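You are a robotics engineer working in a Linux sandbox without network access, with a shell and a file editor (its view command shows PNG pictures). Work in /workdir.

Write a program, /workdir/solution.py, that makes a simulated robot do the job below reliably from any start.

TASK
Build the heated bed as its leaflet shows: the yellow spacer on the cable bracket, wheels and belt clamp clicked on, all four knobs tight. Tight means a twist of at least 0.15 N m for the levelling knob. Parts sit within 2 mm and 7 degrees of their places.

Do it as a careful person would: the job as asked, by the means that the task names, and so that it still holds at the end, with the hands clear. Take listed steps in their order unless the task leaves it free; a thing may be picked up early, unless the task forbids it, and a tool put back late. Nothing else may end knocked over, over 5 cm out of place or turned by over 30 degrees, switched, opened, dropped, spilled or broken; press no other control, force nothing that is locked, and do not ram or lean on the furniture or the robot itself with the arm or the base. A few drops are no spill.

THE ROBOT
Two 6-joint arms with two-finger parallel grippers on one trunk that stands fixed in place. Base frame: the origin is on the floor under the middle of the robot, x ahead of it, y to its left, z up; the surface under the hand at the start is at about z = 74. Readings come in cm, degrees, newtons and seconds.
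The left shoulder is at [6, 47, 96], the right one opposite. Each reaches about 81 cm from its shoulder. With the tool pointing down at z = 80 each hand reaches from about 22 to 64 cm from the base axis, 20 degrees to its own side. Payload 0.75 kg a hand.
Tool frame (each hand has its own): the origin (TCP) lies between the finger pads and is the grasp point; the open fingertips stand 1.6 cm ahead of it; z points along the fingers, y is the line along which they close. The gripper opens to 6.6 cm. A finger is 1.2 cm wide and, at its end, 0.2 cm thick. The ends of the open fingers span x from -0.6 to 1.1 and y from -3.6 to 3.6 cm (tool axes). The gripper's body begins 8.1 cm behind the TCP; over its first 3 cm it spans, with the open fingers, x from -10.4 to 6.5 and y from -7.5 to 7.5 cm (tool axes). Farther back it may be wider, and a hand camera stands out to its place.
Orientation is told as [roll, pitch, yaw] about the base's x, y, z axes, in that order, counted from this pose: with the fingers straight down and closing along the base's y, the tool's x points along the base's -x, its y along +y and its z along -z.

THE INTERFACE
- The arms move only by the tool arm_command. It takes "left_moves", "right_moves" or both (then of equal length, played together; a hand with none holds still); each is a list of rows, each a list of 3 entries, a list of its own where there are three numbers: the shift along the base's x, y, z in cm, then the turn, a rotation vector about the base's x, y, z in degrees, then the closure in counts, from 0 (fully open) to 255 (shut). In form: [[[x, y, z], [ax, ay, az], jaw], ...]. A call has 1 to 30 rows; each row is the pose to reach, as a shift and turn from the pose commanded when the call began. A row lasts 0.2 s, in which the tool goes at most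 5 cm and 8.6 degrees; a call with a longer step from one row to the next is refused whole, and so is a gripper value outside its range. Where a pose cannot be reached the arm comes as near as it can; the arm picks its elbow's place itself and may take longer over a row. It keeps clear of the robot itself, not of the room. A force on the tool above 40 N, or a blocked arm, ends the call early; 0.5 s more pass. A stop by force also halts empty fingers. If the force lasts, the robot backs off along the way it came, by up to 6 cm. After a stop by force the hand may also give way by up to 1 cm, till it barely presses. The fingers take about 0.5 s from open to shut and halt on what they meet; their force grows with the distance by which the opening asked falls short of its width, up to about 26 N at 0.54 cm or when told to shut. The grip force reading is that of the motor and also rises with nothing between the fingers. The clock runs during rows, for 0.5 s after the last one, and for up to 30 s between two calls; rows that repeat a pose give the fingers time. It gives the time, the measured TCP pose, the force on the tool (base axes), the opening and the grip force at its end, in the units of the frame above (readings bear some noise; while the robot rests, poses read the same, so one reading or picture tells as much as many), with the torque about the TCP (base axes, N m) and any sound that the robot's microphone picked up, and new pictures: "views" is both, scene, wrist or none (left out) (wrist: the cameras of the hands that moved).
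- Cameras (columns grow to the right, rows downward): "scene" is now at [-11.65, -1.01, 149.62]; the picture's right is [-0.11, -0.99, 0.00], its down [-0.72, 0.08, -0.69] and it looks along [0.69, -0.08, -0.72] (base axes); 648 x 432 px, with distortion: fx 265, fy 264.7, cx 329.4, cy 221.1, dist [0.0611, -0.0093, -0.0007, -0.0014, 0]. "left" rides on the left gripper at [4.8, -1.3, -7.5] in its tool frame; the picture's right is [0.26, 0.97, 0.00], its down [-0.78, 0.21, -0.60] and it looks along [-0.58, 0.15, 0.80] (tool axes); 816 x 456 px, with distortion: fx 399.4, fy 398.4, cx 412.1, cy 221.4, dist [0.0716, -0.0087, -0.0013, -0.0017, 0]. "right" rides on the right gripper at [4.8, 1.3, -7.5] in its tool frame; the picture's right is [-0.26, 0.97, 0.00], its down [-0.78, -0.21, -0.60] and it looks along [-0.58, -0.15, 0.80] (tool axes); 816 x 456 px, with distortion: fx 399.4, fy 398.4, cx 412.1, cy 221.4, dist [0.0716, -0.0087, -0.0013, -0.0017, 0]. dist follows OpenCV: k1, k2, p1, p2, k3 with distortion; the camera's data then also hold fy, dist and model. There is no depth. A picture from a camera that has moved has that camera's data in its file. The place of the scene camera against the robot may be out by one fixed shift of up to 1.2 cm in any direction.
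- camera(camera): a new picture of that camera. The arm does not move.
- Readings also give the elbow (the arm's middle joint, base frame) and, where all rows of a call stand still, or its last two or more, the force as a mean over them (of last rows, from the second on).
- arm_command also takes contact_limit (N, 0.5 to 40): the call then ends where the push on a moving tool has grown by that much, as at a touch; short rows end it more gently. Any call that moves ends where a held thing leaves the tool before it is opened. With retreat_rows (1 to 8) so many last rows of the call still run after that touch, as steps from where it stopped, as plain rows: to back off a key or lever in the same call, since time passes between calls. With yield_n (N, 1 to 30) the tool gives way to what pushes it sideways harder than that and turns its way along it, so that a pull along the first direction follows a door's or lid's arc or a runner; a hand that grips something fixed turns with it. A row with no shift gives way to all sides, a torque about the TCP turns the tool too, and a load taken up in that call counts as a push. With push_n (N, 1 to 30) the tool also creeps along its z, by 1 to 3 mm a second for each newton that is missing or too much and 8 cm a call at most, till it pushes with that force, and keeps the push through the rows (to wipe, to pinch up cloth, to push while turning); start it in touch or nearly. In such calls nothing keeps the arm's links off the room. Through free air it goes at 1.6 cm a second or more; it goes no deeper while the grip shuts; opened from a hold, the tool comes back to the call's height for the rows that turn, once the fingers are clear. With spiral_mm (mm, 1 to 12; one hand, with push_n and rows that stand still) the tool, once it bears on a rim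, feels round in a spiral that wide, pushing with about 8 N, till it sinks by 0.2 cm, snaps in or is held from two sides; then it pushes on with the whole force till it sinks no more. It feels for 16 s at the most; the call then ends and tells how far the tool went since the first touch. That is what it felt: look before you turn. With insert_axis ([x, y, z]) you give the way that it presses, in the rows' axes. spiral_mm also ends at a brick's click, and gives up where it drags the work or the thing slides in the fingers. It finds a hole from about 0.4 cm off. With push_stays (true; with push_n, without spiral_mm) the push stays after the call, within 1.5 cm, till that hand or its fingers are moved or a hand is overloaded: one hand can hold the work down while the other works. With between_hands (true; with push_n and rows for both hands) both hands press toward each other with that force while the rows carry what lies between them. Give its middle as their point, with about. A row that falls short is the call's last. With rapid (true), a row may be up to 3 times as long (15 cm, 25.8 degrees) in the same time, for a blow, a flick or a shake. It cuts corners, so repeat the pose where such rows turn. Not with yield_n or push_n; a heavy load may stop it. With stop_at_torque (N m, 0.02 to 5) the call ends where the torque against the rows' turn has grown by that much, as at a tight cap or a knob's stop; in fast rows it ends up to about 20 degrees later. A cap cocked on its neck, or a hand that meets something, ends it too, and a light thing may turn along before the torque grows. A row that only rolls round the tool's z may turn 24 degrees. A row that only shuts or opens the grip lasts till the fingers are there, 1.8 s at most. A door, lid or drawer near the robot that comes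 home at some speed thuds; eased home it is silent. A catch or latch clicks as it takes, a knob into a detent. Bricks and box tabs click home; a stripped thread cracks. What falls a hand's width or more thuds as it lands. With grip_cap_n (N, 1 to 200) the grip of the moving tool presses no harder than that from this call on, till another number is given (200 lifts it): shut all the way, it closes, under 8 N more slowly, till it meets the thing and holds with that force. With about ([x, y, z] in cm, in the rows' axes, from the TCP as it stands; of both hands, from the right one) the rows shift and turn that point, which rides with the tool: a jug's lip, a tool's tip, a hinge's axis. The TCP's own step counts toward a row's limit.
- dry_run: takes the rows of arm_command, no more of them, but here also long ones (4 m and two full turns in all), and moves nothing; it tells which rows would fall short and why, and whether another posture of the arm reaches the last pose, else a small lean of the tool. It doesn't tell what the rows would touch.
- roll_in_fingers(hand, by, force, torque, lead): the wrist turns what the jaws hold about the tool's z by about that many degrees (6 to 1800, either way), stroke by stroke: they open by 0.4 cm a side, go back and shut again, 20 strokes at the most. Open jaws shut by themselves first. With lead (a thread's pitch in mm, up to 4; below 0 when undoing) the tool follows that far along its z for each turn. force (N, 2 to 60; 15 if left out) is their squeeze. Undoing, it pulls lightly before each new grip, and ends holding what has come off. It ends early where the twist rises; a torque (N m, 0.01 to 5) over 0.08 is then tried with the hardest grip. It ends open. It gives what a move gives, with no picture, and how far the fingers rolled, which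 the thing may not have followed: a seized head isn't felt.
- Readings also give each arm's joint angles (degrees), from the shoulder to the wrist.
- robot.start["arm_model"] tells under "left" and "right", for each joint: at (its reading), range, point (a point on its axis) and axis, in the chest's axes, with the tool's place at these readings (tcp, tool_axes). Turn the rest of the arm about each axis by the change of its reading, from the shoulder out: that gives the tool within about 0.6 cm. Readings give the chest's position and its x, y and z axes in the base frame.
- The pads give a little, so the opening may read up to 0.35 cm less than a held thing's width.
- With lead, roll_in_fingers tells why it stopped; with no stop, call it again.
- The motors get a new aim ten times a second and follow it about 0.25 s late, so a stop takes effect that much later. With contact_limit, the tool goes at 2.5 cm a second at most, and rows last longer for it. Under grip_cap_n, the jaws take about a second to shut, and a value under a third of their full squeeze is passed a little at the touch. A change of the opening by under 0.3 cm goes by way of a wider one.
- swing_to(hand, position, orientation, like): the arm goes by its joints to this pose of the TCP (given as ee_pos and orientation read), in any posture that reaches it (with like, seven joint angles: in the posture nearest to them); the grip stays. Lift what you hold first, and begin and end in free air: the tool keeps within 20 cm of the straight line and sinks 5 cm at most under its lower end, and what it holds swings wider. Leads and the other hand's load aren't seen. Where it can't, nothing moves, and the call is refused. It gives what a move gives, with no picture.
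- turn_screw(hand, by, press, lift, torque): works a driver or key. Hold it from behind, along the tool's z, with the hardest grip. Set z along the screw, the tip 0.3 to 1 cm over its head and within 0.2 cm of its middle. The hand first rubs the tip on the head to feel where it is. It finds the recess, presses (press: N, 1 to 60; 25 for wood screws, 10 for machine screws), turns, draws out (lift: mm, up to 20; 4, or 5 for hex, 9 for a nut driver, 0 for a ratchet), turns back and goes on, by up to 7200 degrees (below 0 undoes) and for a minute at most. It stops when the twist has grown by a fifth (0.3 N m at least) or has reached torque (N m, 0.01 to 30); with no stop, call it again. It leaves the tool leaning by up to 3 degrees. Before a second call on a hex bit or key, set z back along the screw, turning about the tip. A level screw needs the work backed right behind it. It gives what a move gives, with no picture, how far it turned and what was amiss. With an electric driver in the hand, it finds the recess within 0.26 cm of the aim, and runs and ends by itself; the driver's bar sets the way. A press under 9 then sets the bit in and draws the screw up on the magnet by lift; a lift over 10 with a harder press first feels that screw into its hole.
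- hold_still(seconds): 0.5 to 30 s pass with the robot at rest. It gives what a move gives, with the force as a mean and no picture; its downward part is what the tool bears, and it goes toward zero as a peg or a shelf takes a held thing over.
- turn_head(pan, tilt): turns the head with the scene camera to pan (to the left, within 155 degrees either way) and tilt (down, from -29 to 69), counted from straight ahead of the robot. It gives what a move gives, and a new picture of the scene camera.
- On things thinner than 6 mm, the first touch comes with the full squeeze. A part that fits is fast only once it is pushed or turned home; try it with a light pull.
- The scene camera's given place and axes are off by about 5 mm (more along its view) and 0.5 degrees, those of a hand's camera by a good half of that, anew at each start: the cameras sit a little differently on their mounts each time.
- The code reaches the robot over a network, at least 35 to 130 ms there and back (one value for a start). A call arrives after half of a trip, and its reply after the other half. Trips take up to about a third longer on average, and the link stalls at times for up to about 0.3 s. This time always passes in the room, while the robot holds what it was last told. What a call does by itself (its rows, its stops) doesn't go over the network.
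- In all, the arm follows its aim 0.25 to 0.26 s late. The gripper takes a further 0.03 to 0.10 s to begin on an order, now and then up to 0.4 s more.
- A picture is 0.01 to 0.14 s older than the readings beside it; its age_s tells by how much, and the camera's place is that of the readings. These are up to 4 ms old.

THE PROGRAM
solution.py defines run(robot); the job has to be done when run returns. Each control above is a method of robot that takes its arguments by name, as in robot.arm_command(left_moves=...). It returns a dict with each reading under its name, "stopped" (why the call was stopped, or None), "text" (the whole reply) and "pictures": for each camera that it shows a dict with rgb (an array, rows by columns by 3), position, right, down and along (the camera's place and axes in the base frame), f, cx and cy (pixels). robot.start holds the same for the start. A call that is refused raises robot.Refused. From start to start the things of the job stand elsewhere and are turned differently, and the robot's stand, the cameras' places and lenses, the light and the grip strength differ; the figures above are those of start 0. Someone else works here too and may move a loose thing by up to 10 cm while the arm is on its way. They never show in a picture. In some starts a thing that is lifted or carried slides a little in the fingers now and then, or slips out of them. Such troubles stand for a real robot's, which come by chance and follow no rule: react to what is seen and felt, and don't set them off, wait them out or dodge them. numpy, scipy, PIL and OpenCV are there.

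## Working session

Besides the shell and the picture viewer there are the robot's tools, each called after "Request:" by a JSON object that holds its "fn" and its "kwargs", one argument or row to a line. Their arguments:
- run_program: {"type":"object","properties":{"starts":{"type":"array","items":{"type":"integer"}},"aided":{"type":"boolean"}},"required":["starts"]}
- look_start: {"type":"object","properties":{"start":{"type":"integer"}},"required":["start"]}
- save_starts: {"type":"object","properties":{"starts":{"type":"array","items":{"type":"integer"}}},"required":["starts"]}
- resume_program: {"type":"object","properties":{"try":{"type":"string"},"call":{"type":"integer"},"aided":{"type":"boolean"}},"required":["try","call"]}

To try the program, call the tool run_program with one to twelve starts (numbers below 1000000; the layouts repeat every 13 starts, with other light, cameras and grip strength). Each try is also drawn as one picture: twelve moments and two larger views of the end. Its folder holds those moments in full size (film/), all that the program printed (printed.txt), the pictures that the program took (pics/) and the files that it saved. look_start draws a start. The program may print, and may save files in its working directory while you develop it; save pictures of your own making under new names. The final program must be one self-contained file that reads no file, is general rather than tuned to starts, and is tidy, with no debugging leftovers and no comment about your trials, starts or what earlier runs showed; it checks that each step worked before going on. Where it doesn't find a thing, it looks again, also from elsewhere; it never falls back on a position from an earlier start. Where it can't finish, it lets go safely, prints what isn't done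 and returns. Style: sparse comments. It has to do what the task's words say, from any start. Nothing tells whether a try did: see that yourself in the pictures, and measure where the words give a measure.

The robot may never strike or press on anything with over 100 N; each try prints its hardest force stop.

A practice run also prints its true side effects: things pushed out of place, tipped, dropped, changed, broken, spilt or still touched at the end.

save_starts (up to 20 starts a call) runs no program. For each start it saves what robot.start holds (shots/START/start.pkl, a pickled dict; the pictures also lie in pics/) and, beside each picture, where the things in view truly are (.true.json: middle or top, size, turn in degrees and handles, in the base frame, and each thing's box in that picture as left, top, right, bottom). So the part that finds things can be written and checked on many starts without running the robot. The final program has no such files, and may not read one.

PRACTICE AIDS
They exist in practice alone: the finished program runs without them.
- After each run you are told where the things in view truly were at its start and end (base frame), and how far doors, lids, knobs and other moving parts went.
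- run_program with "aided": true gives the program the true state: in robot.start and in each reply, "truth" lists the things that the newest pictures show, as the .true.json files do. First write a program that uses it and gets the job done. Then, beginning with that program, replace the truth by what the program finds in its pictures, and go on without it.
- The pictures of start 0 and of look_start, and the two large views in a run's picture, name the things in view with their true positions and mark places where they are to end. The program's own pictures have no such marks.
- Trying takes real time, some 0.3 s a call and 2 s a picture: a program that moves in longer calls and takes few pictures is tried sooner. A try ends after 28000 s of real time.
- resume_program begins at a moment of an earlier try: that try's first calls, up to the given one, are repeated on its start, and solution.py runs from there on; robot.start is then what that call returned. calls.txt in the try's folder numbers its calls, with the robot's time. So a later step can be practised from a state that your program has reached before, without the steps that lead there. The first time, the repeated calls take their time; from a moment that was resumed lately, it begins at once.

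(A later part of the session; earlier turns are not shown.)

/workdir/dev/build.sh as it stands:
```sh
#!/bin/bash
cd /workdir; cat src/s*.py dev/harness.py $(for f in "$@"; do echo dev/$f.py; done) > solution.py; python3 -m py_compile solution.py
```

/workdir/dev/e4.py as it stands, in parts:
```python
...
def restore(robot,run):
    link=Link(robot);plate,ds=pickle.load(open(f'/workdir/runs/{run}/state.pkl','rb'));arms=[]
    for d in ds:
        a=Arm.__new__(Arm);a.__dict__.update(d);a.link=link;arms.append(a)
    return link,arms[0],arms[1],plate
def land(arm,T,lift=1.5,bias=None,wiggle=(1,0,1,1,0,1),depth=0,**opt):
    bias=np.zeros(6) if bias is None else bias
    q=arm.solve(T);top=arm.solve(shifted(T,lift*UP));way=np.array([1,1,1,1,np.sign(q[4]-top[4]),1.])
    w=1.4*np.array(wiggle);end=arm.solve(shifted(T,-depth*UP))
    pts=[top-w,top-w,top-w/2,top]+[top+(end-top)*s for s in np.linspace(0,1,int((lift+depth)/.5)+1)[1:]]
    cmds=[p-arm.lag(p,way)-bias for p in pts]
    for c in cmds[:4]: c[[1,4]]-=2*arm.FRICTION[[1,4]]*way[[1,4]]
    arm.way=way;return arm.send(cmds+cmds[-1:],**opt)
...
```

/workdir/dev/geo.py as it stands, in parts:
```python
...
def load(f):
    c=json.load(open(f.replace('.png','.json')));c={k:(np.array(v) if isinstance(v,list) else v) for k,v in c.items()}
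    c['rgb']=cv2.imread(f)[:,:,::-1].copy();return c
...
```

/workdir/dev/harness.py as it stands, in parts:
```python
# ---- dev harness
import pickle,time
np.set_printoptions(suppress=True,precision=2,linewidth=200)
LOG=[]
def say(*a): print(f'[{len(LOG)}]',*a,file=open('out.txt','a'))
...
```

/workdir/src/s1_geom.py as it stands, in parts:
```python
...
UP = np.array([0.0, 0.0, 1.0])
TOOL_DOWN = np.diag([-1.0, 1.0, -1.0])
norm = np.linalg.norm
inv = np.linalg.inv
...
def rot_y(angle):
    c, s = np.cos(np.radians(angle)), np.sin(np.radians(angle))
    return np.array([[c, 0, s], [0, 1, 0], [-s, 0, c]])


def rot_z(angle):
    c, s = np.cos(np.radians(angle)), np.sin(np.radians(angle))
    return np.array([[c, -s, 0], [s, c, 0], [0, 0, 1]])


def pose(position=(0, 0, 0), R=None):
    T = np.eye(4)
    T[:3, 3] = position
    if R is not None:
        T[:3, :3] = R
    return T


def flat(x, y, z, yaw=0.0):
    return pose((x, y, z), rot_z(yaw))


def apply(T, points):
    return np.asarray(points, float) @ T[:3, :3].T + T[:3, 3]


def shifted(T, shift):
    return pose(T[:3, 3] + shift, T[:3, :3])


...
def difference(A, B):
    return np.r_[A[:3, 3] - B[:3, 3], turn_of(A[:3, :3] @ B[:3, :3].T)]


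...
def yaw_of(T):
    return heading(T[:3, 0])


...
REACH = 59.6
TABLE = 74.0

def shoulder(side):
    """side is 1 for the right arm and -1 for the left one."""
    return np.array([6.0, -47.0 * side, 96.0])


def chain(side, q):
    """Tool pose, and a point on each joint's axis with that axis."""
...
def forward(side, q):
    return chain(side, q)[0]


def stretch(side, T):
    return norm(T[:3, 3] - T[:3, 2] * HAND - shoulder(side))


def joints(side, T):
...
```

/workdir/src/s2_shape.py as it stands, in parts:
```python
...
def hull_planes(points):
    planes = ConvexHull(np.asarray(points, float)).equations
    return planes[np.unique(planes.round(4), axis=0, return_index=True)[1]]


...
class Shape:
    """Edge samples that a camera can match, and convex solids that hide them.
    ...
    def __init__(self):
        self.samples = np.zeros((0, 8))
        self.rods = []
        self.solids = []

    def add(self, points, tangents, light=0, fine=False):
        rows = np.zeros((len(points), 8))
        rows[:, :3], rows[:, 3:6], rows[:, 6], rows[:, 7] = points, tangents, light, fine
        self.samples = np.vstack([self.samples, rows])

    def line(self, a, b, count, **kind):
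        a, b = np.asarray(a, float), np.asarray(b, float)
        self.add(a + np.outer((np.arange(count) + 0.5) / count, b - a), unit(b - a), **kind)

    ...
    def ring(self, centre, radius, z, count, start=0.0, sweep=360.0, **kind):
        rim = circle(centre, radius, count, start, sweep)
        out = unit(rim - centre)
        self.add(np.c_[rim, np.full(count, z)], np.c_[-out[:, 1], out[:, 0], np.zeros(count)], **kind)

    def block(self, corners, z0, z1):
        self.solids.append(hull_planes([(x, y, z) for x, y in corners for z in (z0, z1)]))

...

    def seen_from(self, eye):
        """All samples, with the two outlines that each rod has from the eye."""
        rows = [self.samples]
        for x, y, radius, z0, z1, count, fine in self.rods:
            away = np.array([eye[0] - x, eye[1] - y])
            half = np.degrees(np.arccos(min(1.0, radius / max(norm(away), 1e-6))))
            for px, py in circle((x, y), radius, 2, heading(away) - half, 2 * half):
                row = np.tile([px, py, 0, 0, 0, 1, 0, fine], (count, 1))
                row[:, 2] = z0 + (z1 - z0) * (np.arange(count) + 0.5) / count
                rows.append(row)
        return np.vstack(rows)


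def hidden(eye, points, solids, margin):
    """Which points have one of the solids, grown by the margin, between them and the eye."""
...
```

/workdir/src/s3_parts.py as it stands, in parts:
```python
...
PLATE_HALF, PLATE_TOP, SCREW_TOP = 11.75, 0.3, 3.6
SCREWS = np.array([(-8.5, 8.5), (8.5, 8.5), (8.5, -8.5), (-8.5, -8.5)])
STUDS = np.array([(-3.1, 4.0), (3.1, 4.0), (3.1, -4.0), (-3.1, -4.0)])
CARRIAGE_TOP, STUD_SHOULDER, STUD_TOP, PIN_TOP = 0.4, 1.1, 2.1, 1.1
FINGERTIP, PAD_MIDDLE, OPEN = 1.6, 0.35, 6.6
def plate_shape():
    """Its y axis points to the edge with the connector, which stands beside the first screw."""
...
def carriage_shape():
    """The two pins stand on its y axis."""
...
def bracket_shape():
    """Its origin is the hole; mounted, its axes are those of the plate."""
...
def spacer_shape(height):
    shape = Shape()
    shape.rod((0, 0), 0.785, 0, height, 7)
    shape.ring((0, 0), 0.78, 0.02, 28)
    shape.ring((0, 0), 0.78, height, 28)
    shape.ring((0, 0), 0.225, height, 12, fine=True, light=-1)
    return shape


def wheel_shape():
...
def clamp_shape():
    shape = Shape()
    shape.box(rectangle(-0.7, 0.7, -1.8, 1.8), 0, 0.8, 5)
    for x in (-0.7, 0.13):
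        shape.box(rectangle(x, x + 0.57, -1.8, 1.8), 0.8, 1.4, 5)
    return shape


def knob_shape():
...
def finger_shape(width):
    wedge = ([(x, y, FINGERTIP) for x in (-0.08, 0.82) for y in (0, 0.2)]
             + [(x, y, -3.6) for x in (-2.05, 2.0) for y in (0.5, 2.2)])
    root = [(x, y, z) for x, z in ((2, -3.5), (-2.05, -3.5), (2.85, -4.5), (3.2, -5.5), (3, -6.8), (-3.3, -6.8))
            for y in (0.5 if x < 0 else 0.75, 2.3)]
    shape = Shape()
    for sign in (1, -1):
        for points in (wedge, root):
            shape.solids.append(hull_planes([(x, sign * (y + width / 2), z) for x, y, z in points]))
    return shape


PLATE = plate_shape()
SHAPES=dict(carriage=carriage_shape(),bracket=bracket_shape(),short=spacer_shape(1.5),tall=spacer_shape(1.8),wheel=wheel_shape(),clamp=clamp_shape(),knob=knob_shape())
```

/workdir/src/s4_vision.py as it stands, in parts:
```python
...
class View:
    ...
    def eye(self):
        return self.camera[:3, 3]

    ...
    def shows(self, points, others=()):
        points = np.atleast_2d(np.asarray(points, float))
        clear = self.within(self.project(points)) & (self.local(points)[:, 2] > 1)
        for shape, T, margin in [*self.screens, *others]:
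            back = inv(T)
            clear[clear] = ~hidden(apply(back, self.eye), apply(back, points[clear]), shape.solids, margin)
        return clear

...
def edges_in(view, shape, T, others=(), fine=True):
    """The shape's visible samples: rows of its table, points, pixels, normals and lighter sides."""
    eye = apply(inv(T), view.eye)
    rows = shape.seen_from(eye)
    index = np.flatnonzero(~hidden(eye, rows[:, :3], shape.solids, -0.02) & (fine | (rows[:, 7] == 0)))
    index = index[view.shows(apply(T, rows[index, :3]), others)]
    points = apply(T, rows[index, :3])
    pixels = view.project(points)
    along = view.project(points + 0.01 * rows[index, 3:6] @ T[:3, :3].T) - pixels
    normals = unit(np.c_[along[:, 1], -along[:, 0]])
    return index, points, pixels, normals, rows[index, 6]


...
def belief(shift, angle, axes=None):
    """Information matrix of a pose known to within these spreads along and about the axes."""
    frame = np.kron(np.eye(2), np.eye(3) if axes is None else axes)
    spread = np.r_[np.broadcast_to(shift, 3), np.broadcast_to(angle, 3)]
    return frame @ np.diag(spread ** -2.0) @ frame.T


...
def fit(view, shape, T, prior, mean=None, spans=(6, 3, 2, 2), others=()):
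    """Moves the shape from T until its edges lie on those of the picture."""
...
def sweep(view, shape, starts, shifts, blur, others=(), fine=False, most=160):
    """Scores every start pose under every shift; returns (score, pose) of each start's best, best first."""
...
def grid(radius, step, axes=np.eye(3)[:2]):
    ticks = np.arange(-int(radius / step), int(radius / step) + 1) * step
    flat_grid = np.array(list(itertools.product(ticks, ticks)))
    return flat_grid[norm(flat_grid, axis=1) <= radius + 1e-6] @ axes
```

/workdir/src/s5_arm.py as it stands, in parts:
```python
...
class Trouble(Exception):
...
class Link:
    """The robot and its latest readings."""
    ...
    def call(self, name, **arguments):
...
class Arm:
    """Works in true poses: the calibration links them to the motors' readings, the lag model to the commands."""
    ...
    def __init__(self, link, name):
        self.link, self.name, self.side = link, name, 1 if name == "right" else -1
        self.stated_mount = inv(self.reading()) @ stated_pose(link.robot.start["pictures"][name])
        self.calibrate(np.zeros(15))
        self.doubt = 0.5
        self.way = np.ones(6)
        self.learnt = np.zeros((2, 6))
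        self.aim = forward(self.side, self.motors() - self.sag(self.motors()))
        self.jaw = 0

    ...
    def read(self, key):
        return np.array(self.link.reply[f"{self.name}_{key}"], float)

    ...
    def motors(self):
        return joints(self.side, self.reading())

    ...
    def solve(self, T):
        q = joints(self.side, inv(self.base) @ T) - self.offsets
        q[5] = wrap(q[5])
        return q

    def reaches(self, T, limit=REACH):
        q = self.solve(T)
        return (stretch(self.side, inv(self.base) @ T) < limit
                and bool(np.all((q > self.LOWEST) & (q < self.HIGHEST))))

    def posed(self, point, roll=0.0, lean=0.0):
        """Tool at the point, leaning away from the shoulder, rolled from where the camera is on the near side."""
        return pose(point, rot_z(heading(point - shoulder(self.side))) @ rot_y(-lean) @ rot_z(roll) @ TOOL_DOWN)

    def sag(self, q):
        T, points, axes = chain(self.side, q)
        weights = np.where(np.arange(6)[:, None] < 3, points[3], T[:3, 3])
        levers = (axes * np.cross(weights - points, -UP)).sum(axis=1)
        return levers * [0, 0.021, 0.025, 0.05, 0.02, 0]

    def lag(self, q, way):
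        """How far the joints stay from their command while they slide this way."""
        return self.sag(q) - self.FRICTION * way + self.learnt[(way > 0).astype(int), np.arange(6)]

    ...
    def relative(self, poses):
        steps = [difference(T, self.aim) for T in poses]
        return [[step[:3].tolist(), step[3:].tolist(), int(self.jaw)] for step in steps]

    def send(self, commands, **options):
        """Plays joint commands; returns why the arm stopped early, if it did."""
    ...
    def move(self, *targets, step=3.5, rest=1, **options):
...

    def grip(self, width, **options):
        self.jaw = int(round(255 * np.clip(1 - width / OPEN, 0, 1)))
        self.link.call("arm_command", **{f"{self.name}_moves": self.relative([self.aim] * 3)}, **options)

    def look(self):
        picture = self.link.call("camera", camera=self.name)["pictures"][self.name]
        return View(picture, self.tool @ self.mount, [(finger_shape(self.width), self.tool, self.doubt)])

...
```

View /workdir/pics/a.png

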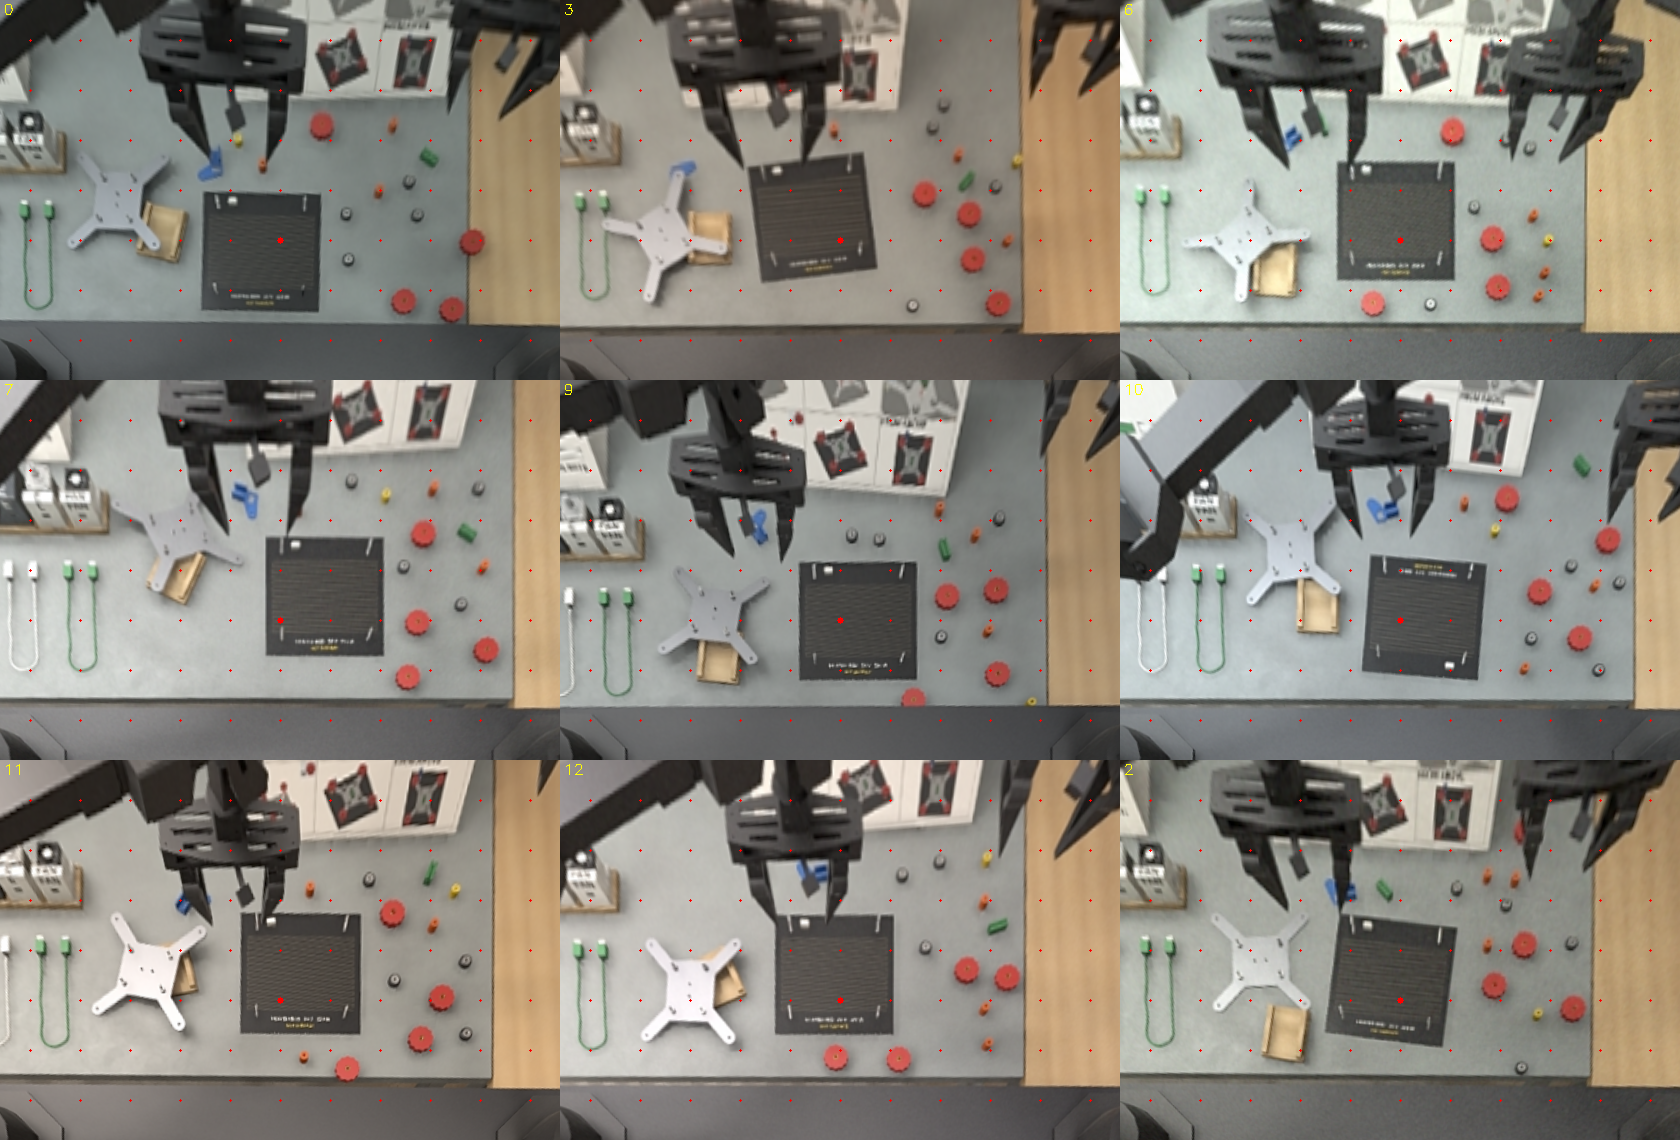

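```bash
cd /workdir && python3 - <<'E'
s=open('src/s2_shape.py').read()
s=s.replace('''        self.solids = []

''','''        self.corners, self.solids = [], []

    def solid(self, corners):
        self.corners.append(np.asarray(corners, float))
        self.solids.append(hull_planes(corners))

''')
s=s.replace('''        self.solids.append(hull_planes([(x, y, z) for x, y in corners for z in (z0, z1)]))''','''        self.solid([(x, y, z) for x, y in corners for z in (z0, z1)])''')
s=s.replace('''    def seen_from(self, eye):''','''    def joined(self, other, T):
        """This shape with another one that stands upright on it at T."""
        both = Shape()
        rows = other.samples.copy()
        rows[:, :3], rows[:, 3:6] = apply(T, rows[:, :3]), rows[:, 3:6] @ T[:3, :3].T
        both.samples = np.vstack([self.samples, rows])
        both.rods = self.rods + [(*apply(T, (x, y, 0))[:2], radius, z0 + T[2, 3], z1 + T[2, 3], count, fine)
                                 for x, y, radius, z0, z1, count, fine in other.rods]
        both.corners = self.corners + [apply(T, corners) for corners in other.corners]
        both.solids = self.solids + [planes @ inv(T) for planes in other.solids]
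        return both

    def seen_from(self, eye):''')
open('src/s2_shape.py','w').write(s)

s=open('src/s3_parts.py').read()
s=s.replace("shape.solids.append(hull_planes([(x, sign * (y + width / 2), z) for x, y, z in points]))","shape.solid([(x, sign * (y + width / 2), z) for x, y, z in points])")
s=s.replace("shape.ring((0, 0), 0.225, height, 12,","shape.ring((0, 0), 0.225, height - 0.03, 12,")
a=s.index('PLATE = plate_shape()')
s=s[:a]+'''def gripper_points(closed, opened):
    """Points on the fingers as they go from one opening to the other, and on the gripper's body."""
    fingers = [(0.37 + u * (0.45 + back * (0.23 if u > 0 else 0.38)), sign * y, FINGERTIP - back)
               for back in np.r_[np.arange(0, 3, 0.3), np.arange(3, 8.5, 0.7)]
               for u in np.linspace(-1, 1, 5) for sign in (1, -1)
               for y in np.linspace(closed / 2, opened / 2 + min(0.2 + 0.39 * back, 2.3), 6)]
    body = [(x, y, z) for x in np.linspace(-10.4, 6.5, 22) for y in np.linspace(-7.5, 7.5, 20)
            for z in (-8.1, -9.5, -11, -13) if z == -8.1 or x in (-10.4, 6.5) or abs(y) == 7.5]
    camera = [(x, y, -7.0) for x in (3.5, 4.5, 5.5, 6.5) for y in np.linspace(-3.5, 3.5, 9)]
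    return np.array(fingers + body + camera)


class Kind:
    """A sort of part.

    It is gripped at the grip point, which lies at the height of the fingertips, by a tool that faces one of the
    headings; all are given in the part's frame. It looks the same after a turn by the period (0: any turn).
    """

    def __init__(self, name, shape, count, width, period, headings, grip=(0, 0, 0.25), pinch=PAD_MIDDLE, lean=15):
        self.name, self.shape, self.count, self.width, self.period = name, shape, count, width, period
        self.headings, self.grip, self.pinch, self.lean = headings, np.array(grip, float), pinch, lean
        self.corners = np.vstack(shape.corners)
        self.height = self.corners[:, 2].max()
        self.middle = (self.corners.min(axis=0) + self.corners.max(axis=0)) / 2
        self.radius = norm((self.corners - self.middle)[:, :2], axis=1).max()

    def hold(self, facing, lean):
        """The tool's pose in the part's frame."""
        R = rot_z(facing) @ rot_y(-lean) @ TOOL_DOWN
        rise = 0.4 * np.cos(np.radians(lean)) + 0.35 * abs(np.sin(np.radians(lean)))
        return pose(self.grip + rise * UP - R @ [self.pinch, 0, FINGERTIP - 0.4], R)


PLATE = plate_shape()
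ALL_ROUND = range(0, 360, 15)
BRACKET = Kind("bracket", bracket_shape(), 1, 2.2, 360, (90, 270), grip=(2.7, 3.3, 0.3))
SHORT_SPACER = Kind("yellow spacer", spacer_shape(1.5), 1, 1.6, 0, ALL_ROUND, grip=(0, 0, 0.4))
TALL_SPACER = Kind("orange spacer", spacer_shape(1.8), 3, 1.6, 0, ALL_ROUND, grip=(0, 0, 0.4))
CARRIAGE = Kind("carriage", carriage_shape(), 1, 2.5, 180, (0, 180), grip=(0, 0, CARRIAGE_TOP + 0.05), lean=0)
WHEEL = Kind("wheel", wheel_shape(), 4, 2.4, 0, ALL_ROUND, grip=(0, 0, 0.2))
CLAMP = Kind("belt clamp", clamp_shape(), 1, 1.4, 180, (90, 270))
KNOB = Kind("knob", knob_shape(), 4, 4.65, 30, range(15, 360, 30), grip=(0, 0, 0.35), pinch=0.15, lean=0)
KINDS = (BRACKET, SHORT_SPACER, TALL_SPACER, CARRIAGE, WHEEL, CLAMP, KNOB)
'''
open('src/s3_parts.py','w').write(s)

s=open('src/s4_vision.py').read()
s=s.replace('''    index = np.flatnonzero(~hidden(eye, rows[:, :3], shape.solids, -0.02) & (fine | (rows[:, 7] == 0)))
    index = index[view.shows(apply(T, rows[index, :3]), others)]
''','''    index = np.flatnonzero(fine | (rows[:, 7] == 0))
    index = index[view.shows(apply(T, rows[index, :3]), others)]
    index = index[~hidden(eye, rows[index, :3], shape.solids, -0.02)]
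''')
open('src/s4_vision.py','w').write(s)

s=open('src/s5_arm.py').read()
s=s.replace('''    def grip(self, width, **options):
        self.jaw = int(round(255 * np.clip(1 - width / OPEN, 0, 1)))
''','''    def land(self, T, rise, sink=0.0, trim=0.0, shaken=1):
        """Comes down on T by the shoulder and the wrist's pitch alone, so that friction holds the other joints.

        The shaken ones among those are first slid into place from one side.
        """
        q = self.solve(T)
        self.way = np.array([1.0, 1, 1, 1, -1, 1])
        swinging = np.array([0, 1, 0, 0, -1, 0])
        swing = swinging * np.degrees(1 / norm(chain(self.side, q)[1][3, :2] - shoulder(self.side)[:2]))
        end = q + trim - self.lag(q, self.way)
        top = end - rise * swing - 2 * self.FRICTION * swinging
        shake = 1.4 * shaken * (swinging == 0)
        before = [top, top - shake, top - shake, top - shake / 2, top] if shake.any() else [top, top]
        stroke = [end - z * swing for z in np.linspace(rise, -sink, int((rise + sink) / 0.5) + 2)[1:]]
        return self.send(before + stroke + stroke[-1:])

    def correction(self, T, point, tolerance):
        """How many tolerances a point of the tool is off, and the change of the fewest joints that mends that."""
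        _, points, axes = chain(self.side, self.motors() + self.offsets)
        miss = difference(self.tool @ pose(point), T @ pose(point)) / tolerance
        rates = np.c_[np.radians(np.cross(axes, apply(self.tool, point) - points)), axes].T / tolerance[:, None]
        for used in ([1, 4], [1, 3, 4], [1, 4, 5], [1, 3, 4, 5], [0, 1, 4, 5], [0, 1, 3, 4, 5], list(range(6))):
            change = np.zeros(6)
            change[used] = np.linalg.lstsq(rates[:, used], -miss, rcond=None)[0]
            if norm(miss + rates @ change) < 0.6:
                break
        return norm(miss), change

    def settle(self, T, rise, point, tolerance, tries=5, trim=None):
        """Lands on T until the point is within the tolerance; returns the joints' trim."""
        shaken, trim = np.full(6, trim is None), np.zeros(6) if trim is None else trim
        for attempt in range(tries):
            if attempt or shaken.any():
                self.land(T, rise, trim=trim, shaken=shaken)
            miss, change = self.correction(T, point, np.asarray(tolerance))
            say('   land', difference(self.tool @ pose(point), T @ pose(point)), round(miss, 1), change)
            if miss < 1 or attempt == tries - 1:
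                break
            shaken, trim = change != 0, trim + 0.75 * change
        return trim

    def set_jaw(self, width):
        self.jaw = int(round(255 * np.clip(1 - width / OPEN, 0, 1)))

    def grip(self, width, **options):
        self.set_jaw(width)
''')
s=s.replace('''    def look(self):''','''    def allowed(self, T):
        """Whether the arm can come down to T without meeting the robot itself."""
        path = [shifted(T, max(2.0, CRUISE - T[2, 3]) * UP), T]
        commands = self.line(self.motors(), self.solve(path[0]), 12.0)[1::3] + [self.solve(P) for P in path]
        poses = [forward(self.side, q - self.sag(q)) for q in commands]
        return "fall short" not in self.link.call("dry_run", **{f"{self.name}_moves": self.relative(poses)})["text"]

    def travel(self, T):
        """Goes to T over everything that lies on the table."""
        ends = [self.tool, T]
        if norm((ends[0] - T)[:2, 3]) < 1.0 and norm(difference(*ends)[3:]) < 10:
            return self.move(T)
        return self.move(*[shifted(P, (CRUISE - P[2, 3]) * UP) for P in ends if P[2, 3] < CRUISE], T)

    def look(self):''')
s=s.replace("self.doubt = 0.5","self.doubt = 0.5\n        self.load = None")
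open('src/s5_arm.py','w').write(s)
s=open('src/s1_geom.py').read()
s=s.replace("TABLE = 74.0","TABLE, CRUISE = 74.0, 83.0")
open('src/s1_geom.py','w').write(s)
E
cat > src/s7_world.py <<'E'


# ---------------------------------------------------------------- the table

CELL, MAP_CORNER, MAP_SIZE = 0.2, np.array([10.0, -65.0]), (400, 650)


def cells(points):
    index = np.rint((np.asarray(points)[..., :2] - MAP_CORNER) / CELL).astype(np.int32)
    return np.clip(index, 0, np.array(MAP_SIZE, np.int32) - 1)


def on_map(layer, points):
    index = cells(points)
    return layer[index[..., 0], index[..., 1]]


def grown(layer, margin):
    size = 2 * int(round(margin / CELL)) + 1
    return cv2.dilate(layer, cv2.getStructuringElement(cv2.MORPH_ELLIPSE, (size, size)))


def relief(things):
    """The height of the things over each cell of the table, 0 where there is none."""
    heights = np.zeros(MAP_SIZE, np.float32)
    solids = [apply(thing.T, corners) for thing in things for corners in thing.shape.corners]
    for corners in sorted(solids, key=lambda c: c[:, 2].max()):
        cv2.fillConvexPoly(heights, cv2.convexHull(cells(corners)[:, ::-1].copy()), float(corners[:, 2].max()))
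    return heights


class Thing:
    def __init__(self, kind, T, shape=None):
        self.kind, self.T, self.shape = kind, T, shape or kind.shape

    @property
    def middle(self):
        return apply(self.T, self.kind.middle)


class Room:
    """Tells how well a gripper fits between the things."""

    MARGINS = (0.2, 0.5, 1.0)

    def __init__(self, things):
        heights = relief(things)
        self.layers = [grown(heights, margin) for margin in self.MARGINS]

    def space(self, points):
        """0 where the points would hit something, up to 3 where they stay well clear."""
        return sum(bool(np.all(points[:, 2] > on_map(layer, points) + 0.08)) for layer in self.layers)


class Seat:
    """A part's place on the bed, and how far above it the part first meets its peg."""

    def __init__(self, name, kind, T, entry):
        self.name, self.kind, self.T, self.entry = name, kind, T, entry
        self.filled = False

    def turns(self):
        period = self.kind.period or 15
        return [self.T @ flat(0, 0, 0, yaw) for yaw in range(0, 360, period)]


def leaflet_steps():
    deck = PLATE_TOP + TALL_SPACER.height

    def on_screw(name, kind, k, z):
        return Seat(name, kind, flat(*SCREWS[k], z), SCREW_TOP - z)

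    return [
        [on_screw("the bracket", BRACKET, 0, PLATE_TOP)],
        [on_screw("the yellow spacer", SHORT_SPACER, 0, deck - SHORT_SPACER.height)]
        + [on_screw(f"orange spacer {k}", TALL_SPACER, k, PLATE_TOP) for k in (1, 2, 3)],
        [Seat("the carriage", CARRIAGE, flat(0, 0, deck), SCREW_TOP - deck)],
        [Seat(f"wheel {k + 1}", WHEEL, flat(*STUDS[k], deck + STUD_SHOULDER), STUD_TOP - STUD_SHOULDER)
         for k in range(4)],
        [Seat("the belt clamp", CLAMP, flat(0, 0, deck + CARRIAGE_TOP), PIN_TOP - CARRIAGE_TOP)],
        [on_screw(f"knob {k + 1}", KNOB, k, deck + CARRIAGE_TOP) for k in range(4)],
    ]
E
cat > src/s8_job.py <<'E'


# ---------------------------------------------------------------- handling

class Handler:
    """Knows where the things are, and takes them from place to place."""

    def __init__(self, robot):
        self.link = Link(robot)
        self.arms = Arm(self.link, "left"), Arm(self.link, "right")
        self.bed, self.loose = None, []
        self.bare = np.ones(MAP_SIZE, np.uint8)
        self.active = None

    def things(self, *left_out):
        return [thing for thing in [self.bed, *self.loose] if thing not in left_out]

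    def screens(self, thing):
        return [(other.shape, other.T, 0.1) for other in self.things(thing)
                if other is self.bed or thing is self.bed or norm(other.middle - thing.middle) < other.kind.radius + 9]

    def park(self, arm):
        arm.travel(arm.posed(np.array([32.0, -40.0 * arm.side, 96.0])))

    def use(self, arm):
        if self.active not in (None, arm):
            self.park(self.active)
        self.active = arm

    # ------------------------------------------------------------ looking

    def refit(self, view, thing, radius, angle, tilt=0.4, rise=0.1):
        """The thing's pose in the view, given that it is within about the radius and the angle of where it was."""
        others, T = self.screens(thing), thing.T
        distance = norm(view.eye - T[:3, 3]) if thing.kind in KINDS else view.eye[2] - T[2, 3]
        blur = float(np.clip(round(radius * 40 / distance), 1.5, 4))
        if radius > 0.2:
            middle = pose(thing.kind.middle if thing.kind else (0, 0, 0))
            step = min(8.0, 3 * blur * distance / 400 / np.radians(norm(np.vstack(thing.shape.corners), axis=1).max()))
            turns = np.arange(-int(angle / step), int(angle / step) + 1) * step
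            starts = [T @ middle @ flat(0, 0, 0, a) @ inv(middle) for a in turns]
            found = sweep(view, thing.shape, starts, grid(radius, max(radius / 20, 0.04)), blur, others)
            T = found[0][1] if found else T
        prior = belief([radius, radius, rise], [tilt, tilt, max(angle, 0.3)])
        return fit(view, thing.shape, T, prior, None, (2.5 * blur + 2, 4, 3, 2, 2), others)

    def track_bed(self, view, radius, angle):
        found = self.refit(view, self.bed, radius, angle, tilt=0.25)
        say('  bed', difference(found.T, self.bed.T), round(found.match, 2), found.count)
        if found.match < 0.4 or found.count < 40:
            return None
        self.bed.T = flat(*found.T[:2, 3], TABLE, yaw_of(found.T))
        return found.T

    def track(self, view, thing, radius, angle):
        tilted = thing.kind is CARRIAGE
        angle = min(angle, thing.kind.period / 2)
        found = self.refit(view, thing, radius, angle, tilt=3 if tilted else 0.5, rise=0.5 if tilted else 0.12)
        say('  track', thing.kind.name, difference(found.T, thing.T), round(found.match, 2), found.count)
        if found.match < 0.5 or found.count < 25:
            return False
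        thing.T = found.T
        return True

    def track_load(self, arm, view, radius=0.3):
        """Updates how the load sits in the fingers."""
        thing, axes = arm.load, arm.tool[:3, :3]
        view.screens = [(shape, T, -0.03) for shape, T, _ in view.screens]
        middle = pose(thing.kind.grip)
        guess = arm.tool @ arm.held
        found = sweep(view, thing.shape, [guess], grid(radius, 0.04, axes.T[:2]), 1.5)
        prior = belief([0.3, 0.15, 0.3], [2, 4, 5 if thing.kind is KNOB else 1.5], axes)
        lever = np.eye(6)
        lever[:3, 3:] = np.radians(np.cross(np.eye(3), guess[:3, :3] @ middle[:3, 3]).T)
        found = fit(view, thing.shape, found[0][1] if found else guess, lever.T @ prior @ lever, guess, (6, 4, 3, 2, 2))
        view.screens = [(shape, T, arm.doubt) for shape, T, _ in view.screens]
        say('  load', difference(inv(arm.tool) @ found.T, arm.held), round(found.match, 2), found.count)
        if found.match < 0.4:
            return False
        arm.held, thing.T = inv(arm.tool) @ found.T, found.T
        return True

    # ------------------------------------------------------------ choosing grips

    @staticmethod
    def opening(kind):
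        return min(OPEN, kind.width + 1.8)

    def rate(self, arm, tool, points, room):
        """The cost of a tool pose, or None where it is out of reach or hits something."""
        if not (arm.reaches(tool) and arm.reaches(shifted(tool, 6 * UP), REACH + 0.6)):
            return None
        points = apply(tool, points)
        space = room.space(points) if points[-600:, 2].min() > TABLE + 1 else 0
        q = arm.solve(tool)
        strain = max(0.0, stretch(arm.side, tool) - 57.5)
        return (3 - space) ** 2 * 5 + abs(q[5]) / 25 + abs(q[3]) / 10 + 2 * strain if space else None

    def grips(self, arm, thing, leans, room, skews=(0,)):
        """The possible ways to take the thing, as (cost, tool pose in its frame)."""
        kind = thing.kind
        points = gripper_points(kind.width, self.opening(kind))
        for lean, facing, skew in itertools.product(leans, kind.headings, skews):
            hold = kind.hold(facing + skew, lean)
            cost = self.rate(arm, thing.T @ hold, points, room)
            if cost is not None:
                yield cost + abs(lean) + abs(skew) / 2, hold

    def ends(self, arm, kind, hold, places, room):
        """The places that suit this grip, best first, as (cost, place)."""
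        points = gripper_points(kind.width, kind.width + 1.0)
        rated = [(self.rate(arm, place @ hold, points, room), place) for place in places]
        return sorted([item for item in rated if item[0] is not None], key=lambda item: item[0])

    def cleared(self, arm, tool):
        return tool[0, 3] > 38 or arm.allowed(tool)

    def direct(self, thing, seat, check=True):
        """The cheapest way to bring the thing to its seat in one grip, as (cost, arm, hold), or None."""
        room, best = Room(self.things(thing)), None
        places = [self.bed.T @ T for T in seat.turns()]
        leans = range(-thing.kind.lean, thing.kind.lean + 1, 5)
        options = sorted([(cost, arm.side, k, arm, hold) for arm in self.arms
                          for k, (cost, hold) in enumerate(self.grips(arm, thing, leans, room))])
        hopeless = set()
        for cost, side, _, arm, hold in options:
            if best and cost >= best[0]:
                break
            if thing.kind.period <= 30 and (side, round(hold[2, 2], 3)) in hopeless:
                continue
            ends = self.ends(arm, thing.kind, hold, places, room)
            if not ends:
                hopeless.add((side, round(hold[2, 2], 3)))
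            elif (not best or cost + ends[0][0] < best[0]) and (not check or self.cleared(arm, thing.T @ hold)):
                best = cost + ends[0][0], arm, hold
        return best

    # ------------------------------------------------------------ taking and leaving

    def pick(self, arm, thing, hold):
        kind = thing.kind
        self.use(arm)
        arm.set_jaw(OPEN)
        expected = thing.T
        for back, radius, angle in ((9.0, 2.0, 25), (4.5, 0.5, 5))[kind is not CARRIAGE:]:
            above = thing.T @ hold @ pose((0, 0, -back))
            arm.travel(shifted(above, max(0.0, 0.9 * back - (above - thing.T @ hold)[2, 3]) * UP))
            if not self.track(arm.look(), thing, max(radius, 1.2), max(angle, 15)):
                raise Trouble(f"the {kind.name} is not where it was seen")
        if not kind.period:
            thing.T = flat(*thing.T[:3, 3], yaw_of(expected))
        tool = thing.T @ hold
        arm.set_jaw(self.opening(kind))
        tip = np.array([kind.pinch, 0, FINGERTIP])
        arm.settle(tool, kind.height + 0.5, tip, [0.2, 0.2, 0.15, 2, 2, 2])
        arm.grip(0)
        say('  gripped', arm.width, 'tips', apply(arm.tool, tip) - apply(thing.T, kind.grip))
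        if abs(arm.width + 0.12 - kind.width) > 0.45:
            raise Trouble(f"the fingers missed the {kind.name}")
        held = inv(arm.tool) @ thing.T
        held[1, 3] -= apply(held, kind.grip)[1]
        arm.load, arm.held = thing, held
        arm.move(shifted(arm.tool, 3 * UP), step=1.0, rest=0)

    def release(self, arm):
        kind = arm.load.kind
        arm.load.T, arm.load = arm.tool @ arm.held, None
        arm.grip(kind.width + 1.0)
        arm.move(shifted(arm.tool, (kind.height + 1.0) * UP), step=1.0, rest=0)

    def put(self, arm, place):
        thing = arm.load
        tool = place @ inv(arm.held)
        arm.travel(shifted(tool, 3 * UP))
        arm.move(shifted(tool, -0.1 * UP), step=0.6)
        for _ in range(3):
            gap = (arm.tool - tool)[2, 3]
            say('  put gap', gap)
            if gap < 0.12:
                break
            arm.send([joints(arm.side, shifted(arm.aim, -(gap + 0.1) * UP))] * 2)
        self.release(arm)
        thing.T = flat(*thing.T[:2, 3], place[2, 3], yaw_of(thing.T))

    def mate(self, arm, seat):
        """Brings the load over its peg and down until it has entered."""
        thing, kind = arm.load, seat.kind
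        room = Room(self.things(thing))
        ends = self.ends(arm, kind, inv(arm.held), [self.bed.T @ T for T in seat.turns()], room)
        place = next((place for _, place in ends if self.cleared(arm, place @ inv(arm.held))), None)
        if place is None:
            raise Trouble(f"{seat.name} cannot be reached with this grip")
        home = inv(self.bed.T) @ place

        def tool_at(bed, height):
            return shifted(bed @ home, height * UP) @ inv(arm.held)

        arm.travel(tool_at(self.bed.T, seat.entry + 2.5))
        view = arm.look()
        self.track_load(arm, view, 0.5)
        bed = self.track_bed(view, 0.8, 3)
        yaw = {CARRIAGE: 0.25, BRACKET: 1.0, CLAMP: 1.5}.get(kind, 5.0)
        tolerance = [0.08, 0.08, 0.25, 1.5, 1.5, yaw]
        trim, aimed = None, None
        for attempt in range(6):
            bed = self.bed.T if bed is None else bed
            hover = tool_at(bed, seat.entry + 0.4)
            aimed = hover if aimed is None else aimed
            trim = None if trim is None else trim + arm.solve(aimed) - arm.solve(hover)
            trim, aimed = arm.settle(hover, 1.5, arm.held[:3, 3], tolerance, trim=trim), hover
            if attempt % 2 == 0:
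                view = arm.look()
                self.track_load(arm, view, 0.15)
                bed = self.track_bed(view, 0.15, 0.5)
                continue
            arm.land(hover, 1.5, 0.4 + min(seat.entry, 0.9), trim, 0)
            off = difference(arm.tool @ arm.held, bed @ home)
            say('  peck', off, arm.read('force'))
            if off[2] < seat.entry - 0.4:
                return bed @ home
            arm.land(hover, 1.5, 0, trim, 0)
        raise Trouble(f"{seat.name} would not go on")
E
cat > dev/h2.py <<'E'
NAMES=dict(bracket=BRACKET,short=SHORT_SPACER,tall=TALL_SPACER,carriage=CARRIAGE,wheel=WHEEL,clamp=CLAMP,knob=KNOB)
def from_truth(job,truth,shift):
    for t in truth:
        for n,k in NAMES.items():
            if n in t['name'] and 'rest' not in t['name']:
                T=flat(*(np.array(t['centre'][:2])+shift),74,t['yaw'])@pose(-k.middle*[1,1,0])
                if k is CARRIAGE: T[2,3]=t['centre'][2]-1.05
                job.loose.append(Thing(k,T))
class Pk(pickle.Pickler):
    def persistent_id(s,o):
        if isinstance(o,Link): return 'link'
        if isinstance(o,Kind): return 'k%d'%KINDS.index(o)
        if isinstance(o,type) and globals().get(o.__name__) is o and o.__module__==Kind.__module__: return 'c'+o.__name__
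def checkpoint(job,tag=''):
    import copyreg
    n=BASE+len(LOG);Pk(open(f'ck{n}.pkl','wb')).dump(flatten(job));say('CHECK',n,tag,'t',job.link.reply['t'])
def flatten(o,memo=None):
    memo={} if memo is None else memo
    if isinstance(o,(Link,Kind)): return o
    if type(o).__module__==Kind.__module__ and hasattr(o,'__dict__'):
        if id(o) not in memo:
            memo[id(o)]=d={'__cls__':type(o).__name__};d.update({k:flatten(v,memo) for k,v in o.__dict__.items()})
        return memo[id(o)]
    if isinstance(o,(list,tuple)): return type(o)(flatten(v,memo) for v in o)
    if isinstance(o,dict): return {k:flatten(v,memo) for k,v in o.items()}
    return o
def inflate(o,memo):
    if isinstance(o,dict) and '__cls__' in o:
        if id(o) not in memo:
            c=globals()[o['__cls__']];memo[id(o)]=x=c.__new__(c);x.__dict__.update({k:inflate(v,memo) for k,v in o.items() if k!='__cls__'})
        return memo[id(o)]
    if isinstance(o,(list,tuple)): return type(o)(inflate(v,memo) for v in o)
    if isinstance(o,dict): return {k:inflate(v,memo) for k,v in o.items()}
    return o
BASE=0
def resume(robot,run,n):
    global BASE
    import glob
    BASE=n;link=Link(robot);u=pickle.Unpickler(open(glob.glob(f'/workdir/runs/{run}*')[0]+f'/ck{n}.pkl','rb'))
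    u.persistent_load=lambda p:link if p=='link' else KINDS[int(p[1:])]
    return inflate(u.load(),{})
E
cat > dev/e8.py <<'E'
def slide(job,arm,seat,place):
    thing=arm.load;tool=place@inv(arm.held)
    arm.move(shifted(tool,-.3*UP),step=.5);say('  slid',difference(arm.tool@arm.held,place),arm.read('force'))
    job.release(arm);arm.set_jaw(OPEN);arm.move(shifted(tool,5*UP));v=arm.look()
    thing.T=place;job.track_bed(v,.5,2);thing.T=job.bed.T@inv(job.bed.T)@place;job.track(v,thing,.3,3)
    say(' seat',seat.name,difference(inv(job.bed.T)@thing.T,seat.T))
    job.loose.remove(thing);rel=inv(job.bed.T)@place;job.bed.shape=job.bed.shape.joined(thing.shape,min(seat.turns(),key=lambda T:norm(difference(T,rel))));seat.filled=True
def main(robot):
    link,L,R,plate=restore(robot,'009_start0')
    global BASE;BASE=36
    job=Handler.__new__(Handler);job.link=link;job.arms=(L,R);L.load=R.load=None;job.bed=Thing(None,plate,PLATE);job.loose=[];job.active=None
    from_truth(job,json.load(open('/workdir/shots/0/pics/000_scene.true.json'))['things'],[.45,-.05]);job.steps=leaflet_steps()
    for seat in sum(job.steps[:2],[]):
        plans=[(job.direct(t,seat),t) for t in job.loose if t.kind is seat.kind];plans=[p for p in plans if p[0]]
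        if not plans: say('no plan',seat.name);continue
        (cost,arm,hold),thing=min(plans,key=lambda p:p[0][0]);say(seat.name,arm.name,cost,thing.T[:3,3],arm.solve(thing.T@hold))
        job.pick(arm,thing,hold);place=job.mate(arm,seat);slide(job,arm,seat,place);checkpoint(job,seat.name)
E
sed -i 's/^import pickle,time/import pickle,time,json/' dev/harness.py; dev/build.sh e4 h2 e8; python3 -c "
import json;print([t['name'] for t in json.load(open('/workdir/shots/0/pics/000_scene.true.json'))['things']])"
```

```text
['heated bed plate', 'cable bracket', 'short bed spacer', 'tall bed spacer', 'tall bed spacer', 'tall bed spacer', 'bed carriage', 'rail wheel', 'rail wheel', 'rail wheel', 'rail wheel', 'belt clamp', 'levelling knob', 'levelling knob', 'levelling knob', 'levelling knob']
```

Request:
{"fn": "resume_program", "kwargs": {
  "try": "009_start0",
  "call": 36
}}

```text
start 0: the program crashed; ended at 226 s after 81 calls; force stops 0; side effects: bed spacer3 is still touched; picture: runs/011_start0/film.png
truly, at the start (base frame, cm): heated bed plate middle [36.0, 4.5, 75.8], turned -91.0 degrees; cable bracket middle [53.1, 14.9, 74.7], turned -87.0 degrees; short bed spacer middle [57.4, 9.3, 74.7], turned -109.0 degrees; tall bed spacer middle [60.5, -21.3, 74.9], turned -31.0 degrees; tall bed spacer middle [52.4, 4.3, 74.9], turned 23.0 degrees; tall bed spacer middle [47.5, -18.6, 74.9], turned -135.0 degrees; bed carriage middle [44.9, 32.7, 76.2], turned -95.0 degrees; rail wheel middle [43.4, -12.3, 74.5], turned -124.0 degrees; rail wheel middle [34.3, -12.8, 74.5], turned 86.0 degrees; rail wheel middle [49.9, -24.7, 74.5], turned -108.0 degrees; rail wheel middle [43.2, -26.3, 74.5], turned -156.0 degrees; belt clamp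 middle [54.5, -28.5, 74.7], turned -38.0 degrees; levelling knob middle [26.0, -23.7, 74.7], turned -173.0 degrees; levelling knob middle [24.5, -33.2, 74.7], turned 155.0 degrees; levelling knob middle [60.3, -7.2, 74.7], turned 77.0 degrees; levelling knob middle [37.8, -37.1, 74.7], turned -100.0 degrees
truly, at the end (base frame, cm): heated bed plate middle [35.9, 4.4, 75.8], turned -91.0 degrees; cable bracket middle [46.5, 11.1, 75.0], turned -92.0 degrees; short bed spacer middle [44.6, 12.7, 75.3], turned 54.0 degrees; tall bed spacer middle [52.4, 4.3, 74.9], turned 23.0 degrees; tall bed spacer middle [44.1, -4.3, 78.9], turned -99.0 degrees; bed carriage middle [44.9, 32.7, 76.2], turned -95.0 degrees; rail wheel middle [43.4, -12.3, 74.5], turned -124.0 degrees; rail wheel middle [34.3, -12.8, 74.5], turned 86.0 degrees; rail wheel middle [49.9, -24.7, 74.5], turned -108.0 degrees; rail wheel middle [43.2, -26.3, 74.5], turned -156.0 degrees; belt clamp middle [54.5, -28.5, 74.7], turned -38.0 degrees; levelling knob middle [26.0, -23.7, 74.7], turned -173.0 degrees; levelling knob middle [24.5, -33.2, 74.7], turned 155.0 degrees; levelling knob middle [60.3, -7.2, 74.7], turned 77.0 degrees; levelling knob middle [37.8, -37.1, 74.7], turned -100.0 degrees; green lead middle [32.4, 49.0, 74.3]
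Traceback (most recent call last):
  File "solution.py", line 1197, in run
    try: main(Logged(robot))
         ~~~~^^^^^^^^^^^^^^^
  File "solution.py", line 1298, in main
    job.pick(arm,thing,hold);place=job.mate(arm,seat);slide(job,arm,seat,place);checkpoint(job,seat.name)
                                   ~~~~~~~~^^^^^^^^^^
  File "solution.py", line 1169, in mate
    raise Trouble(f"{seat.name} would not go on")
<run_path>.Trouble: orange spacer 1 would not go on
```

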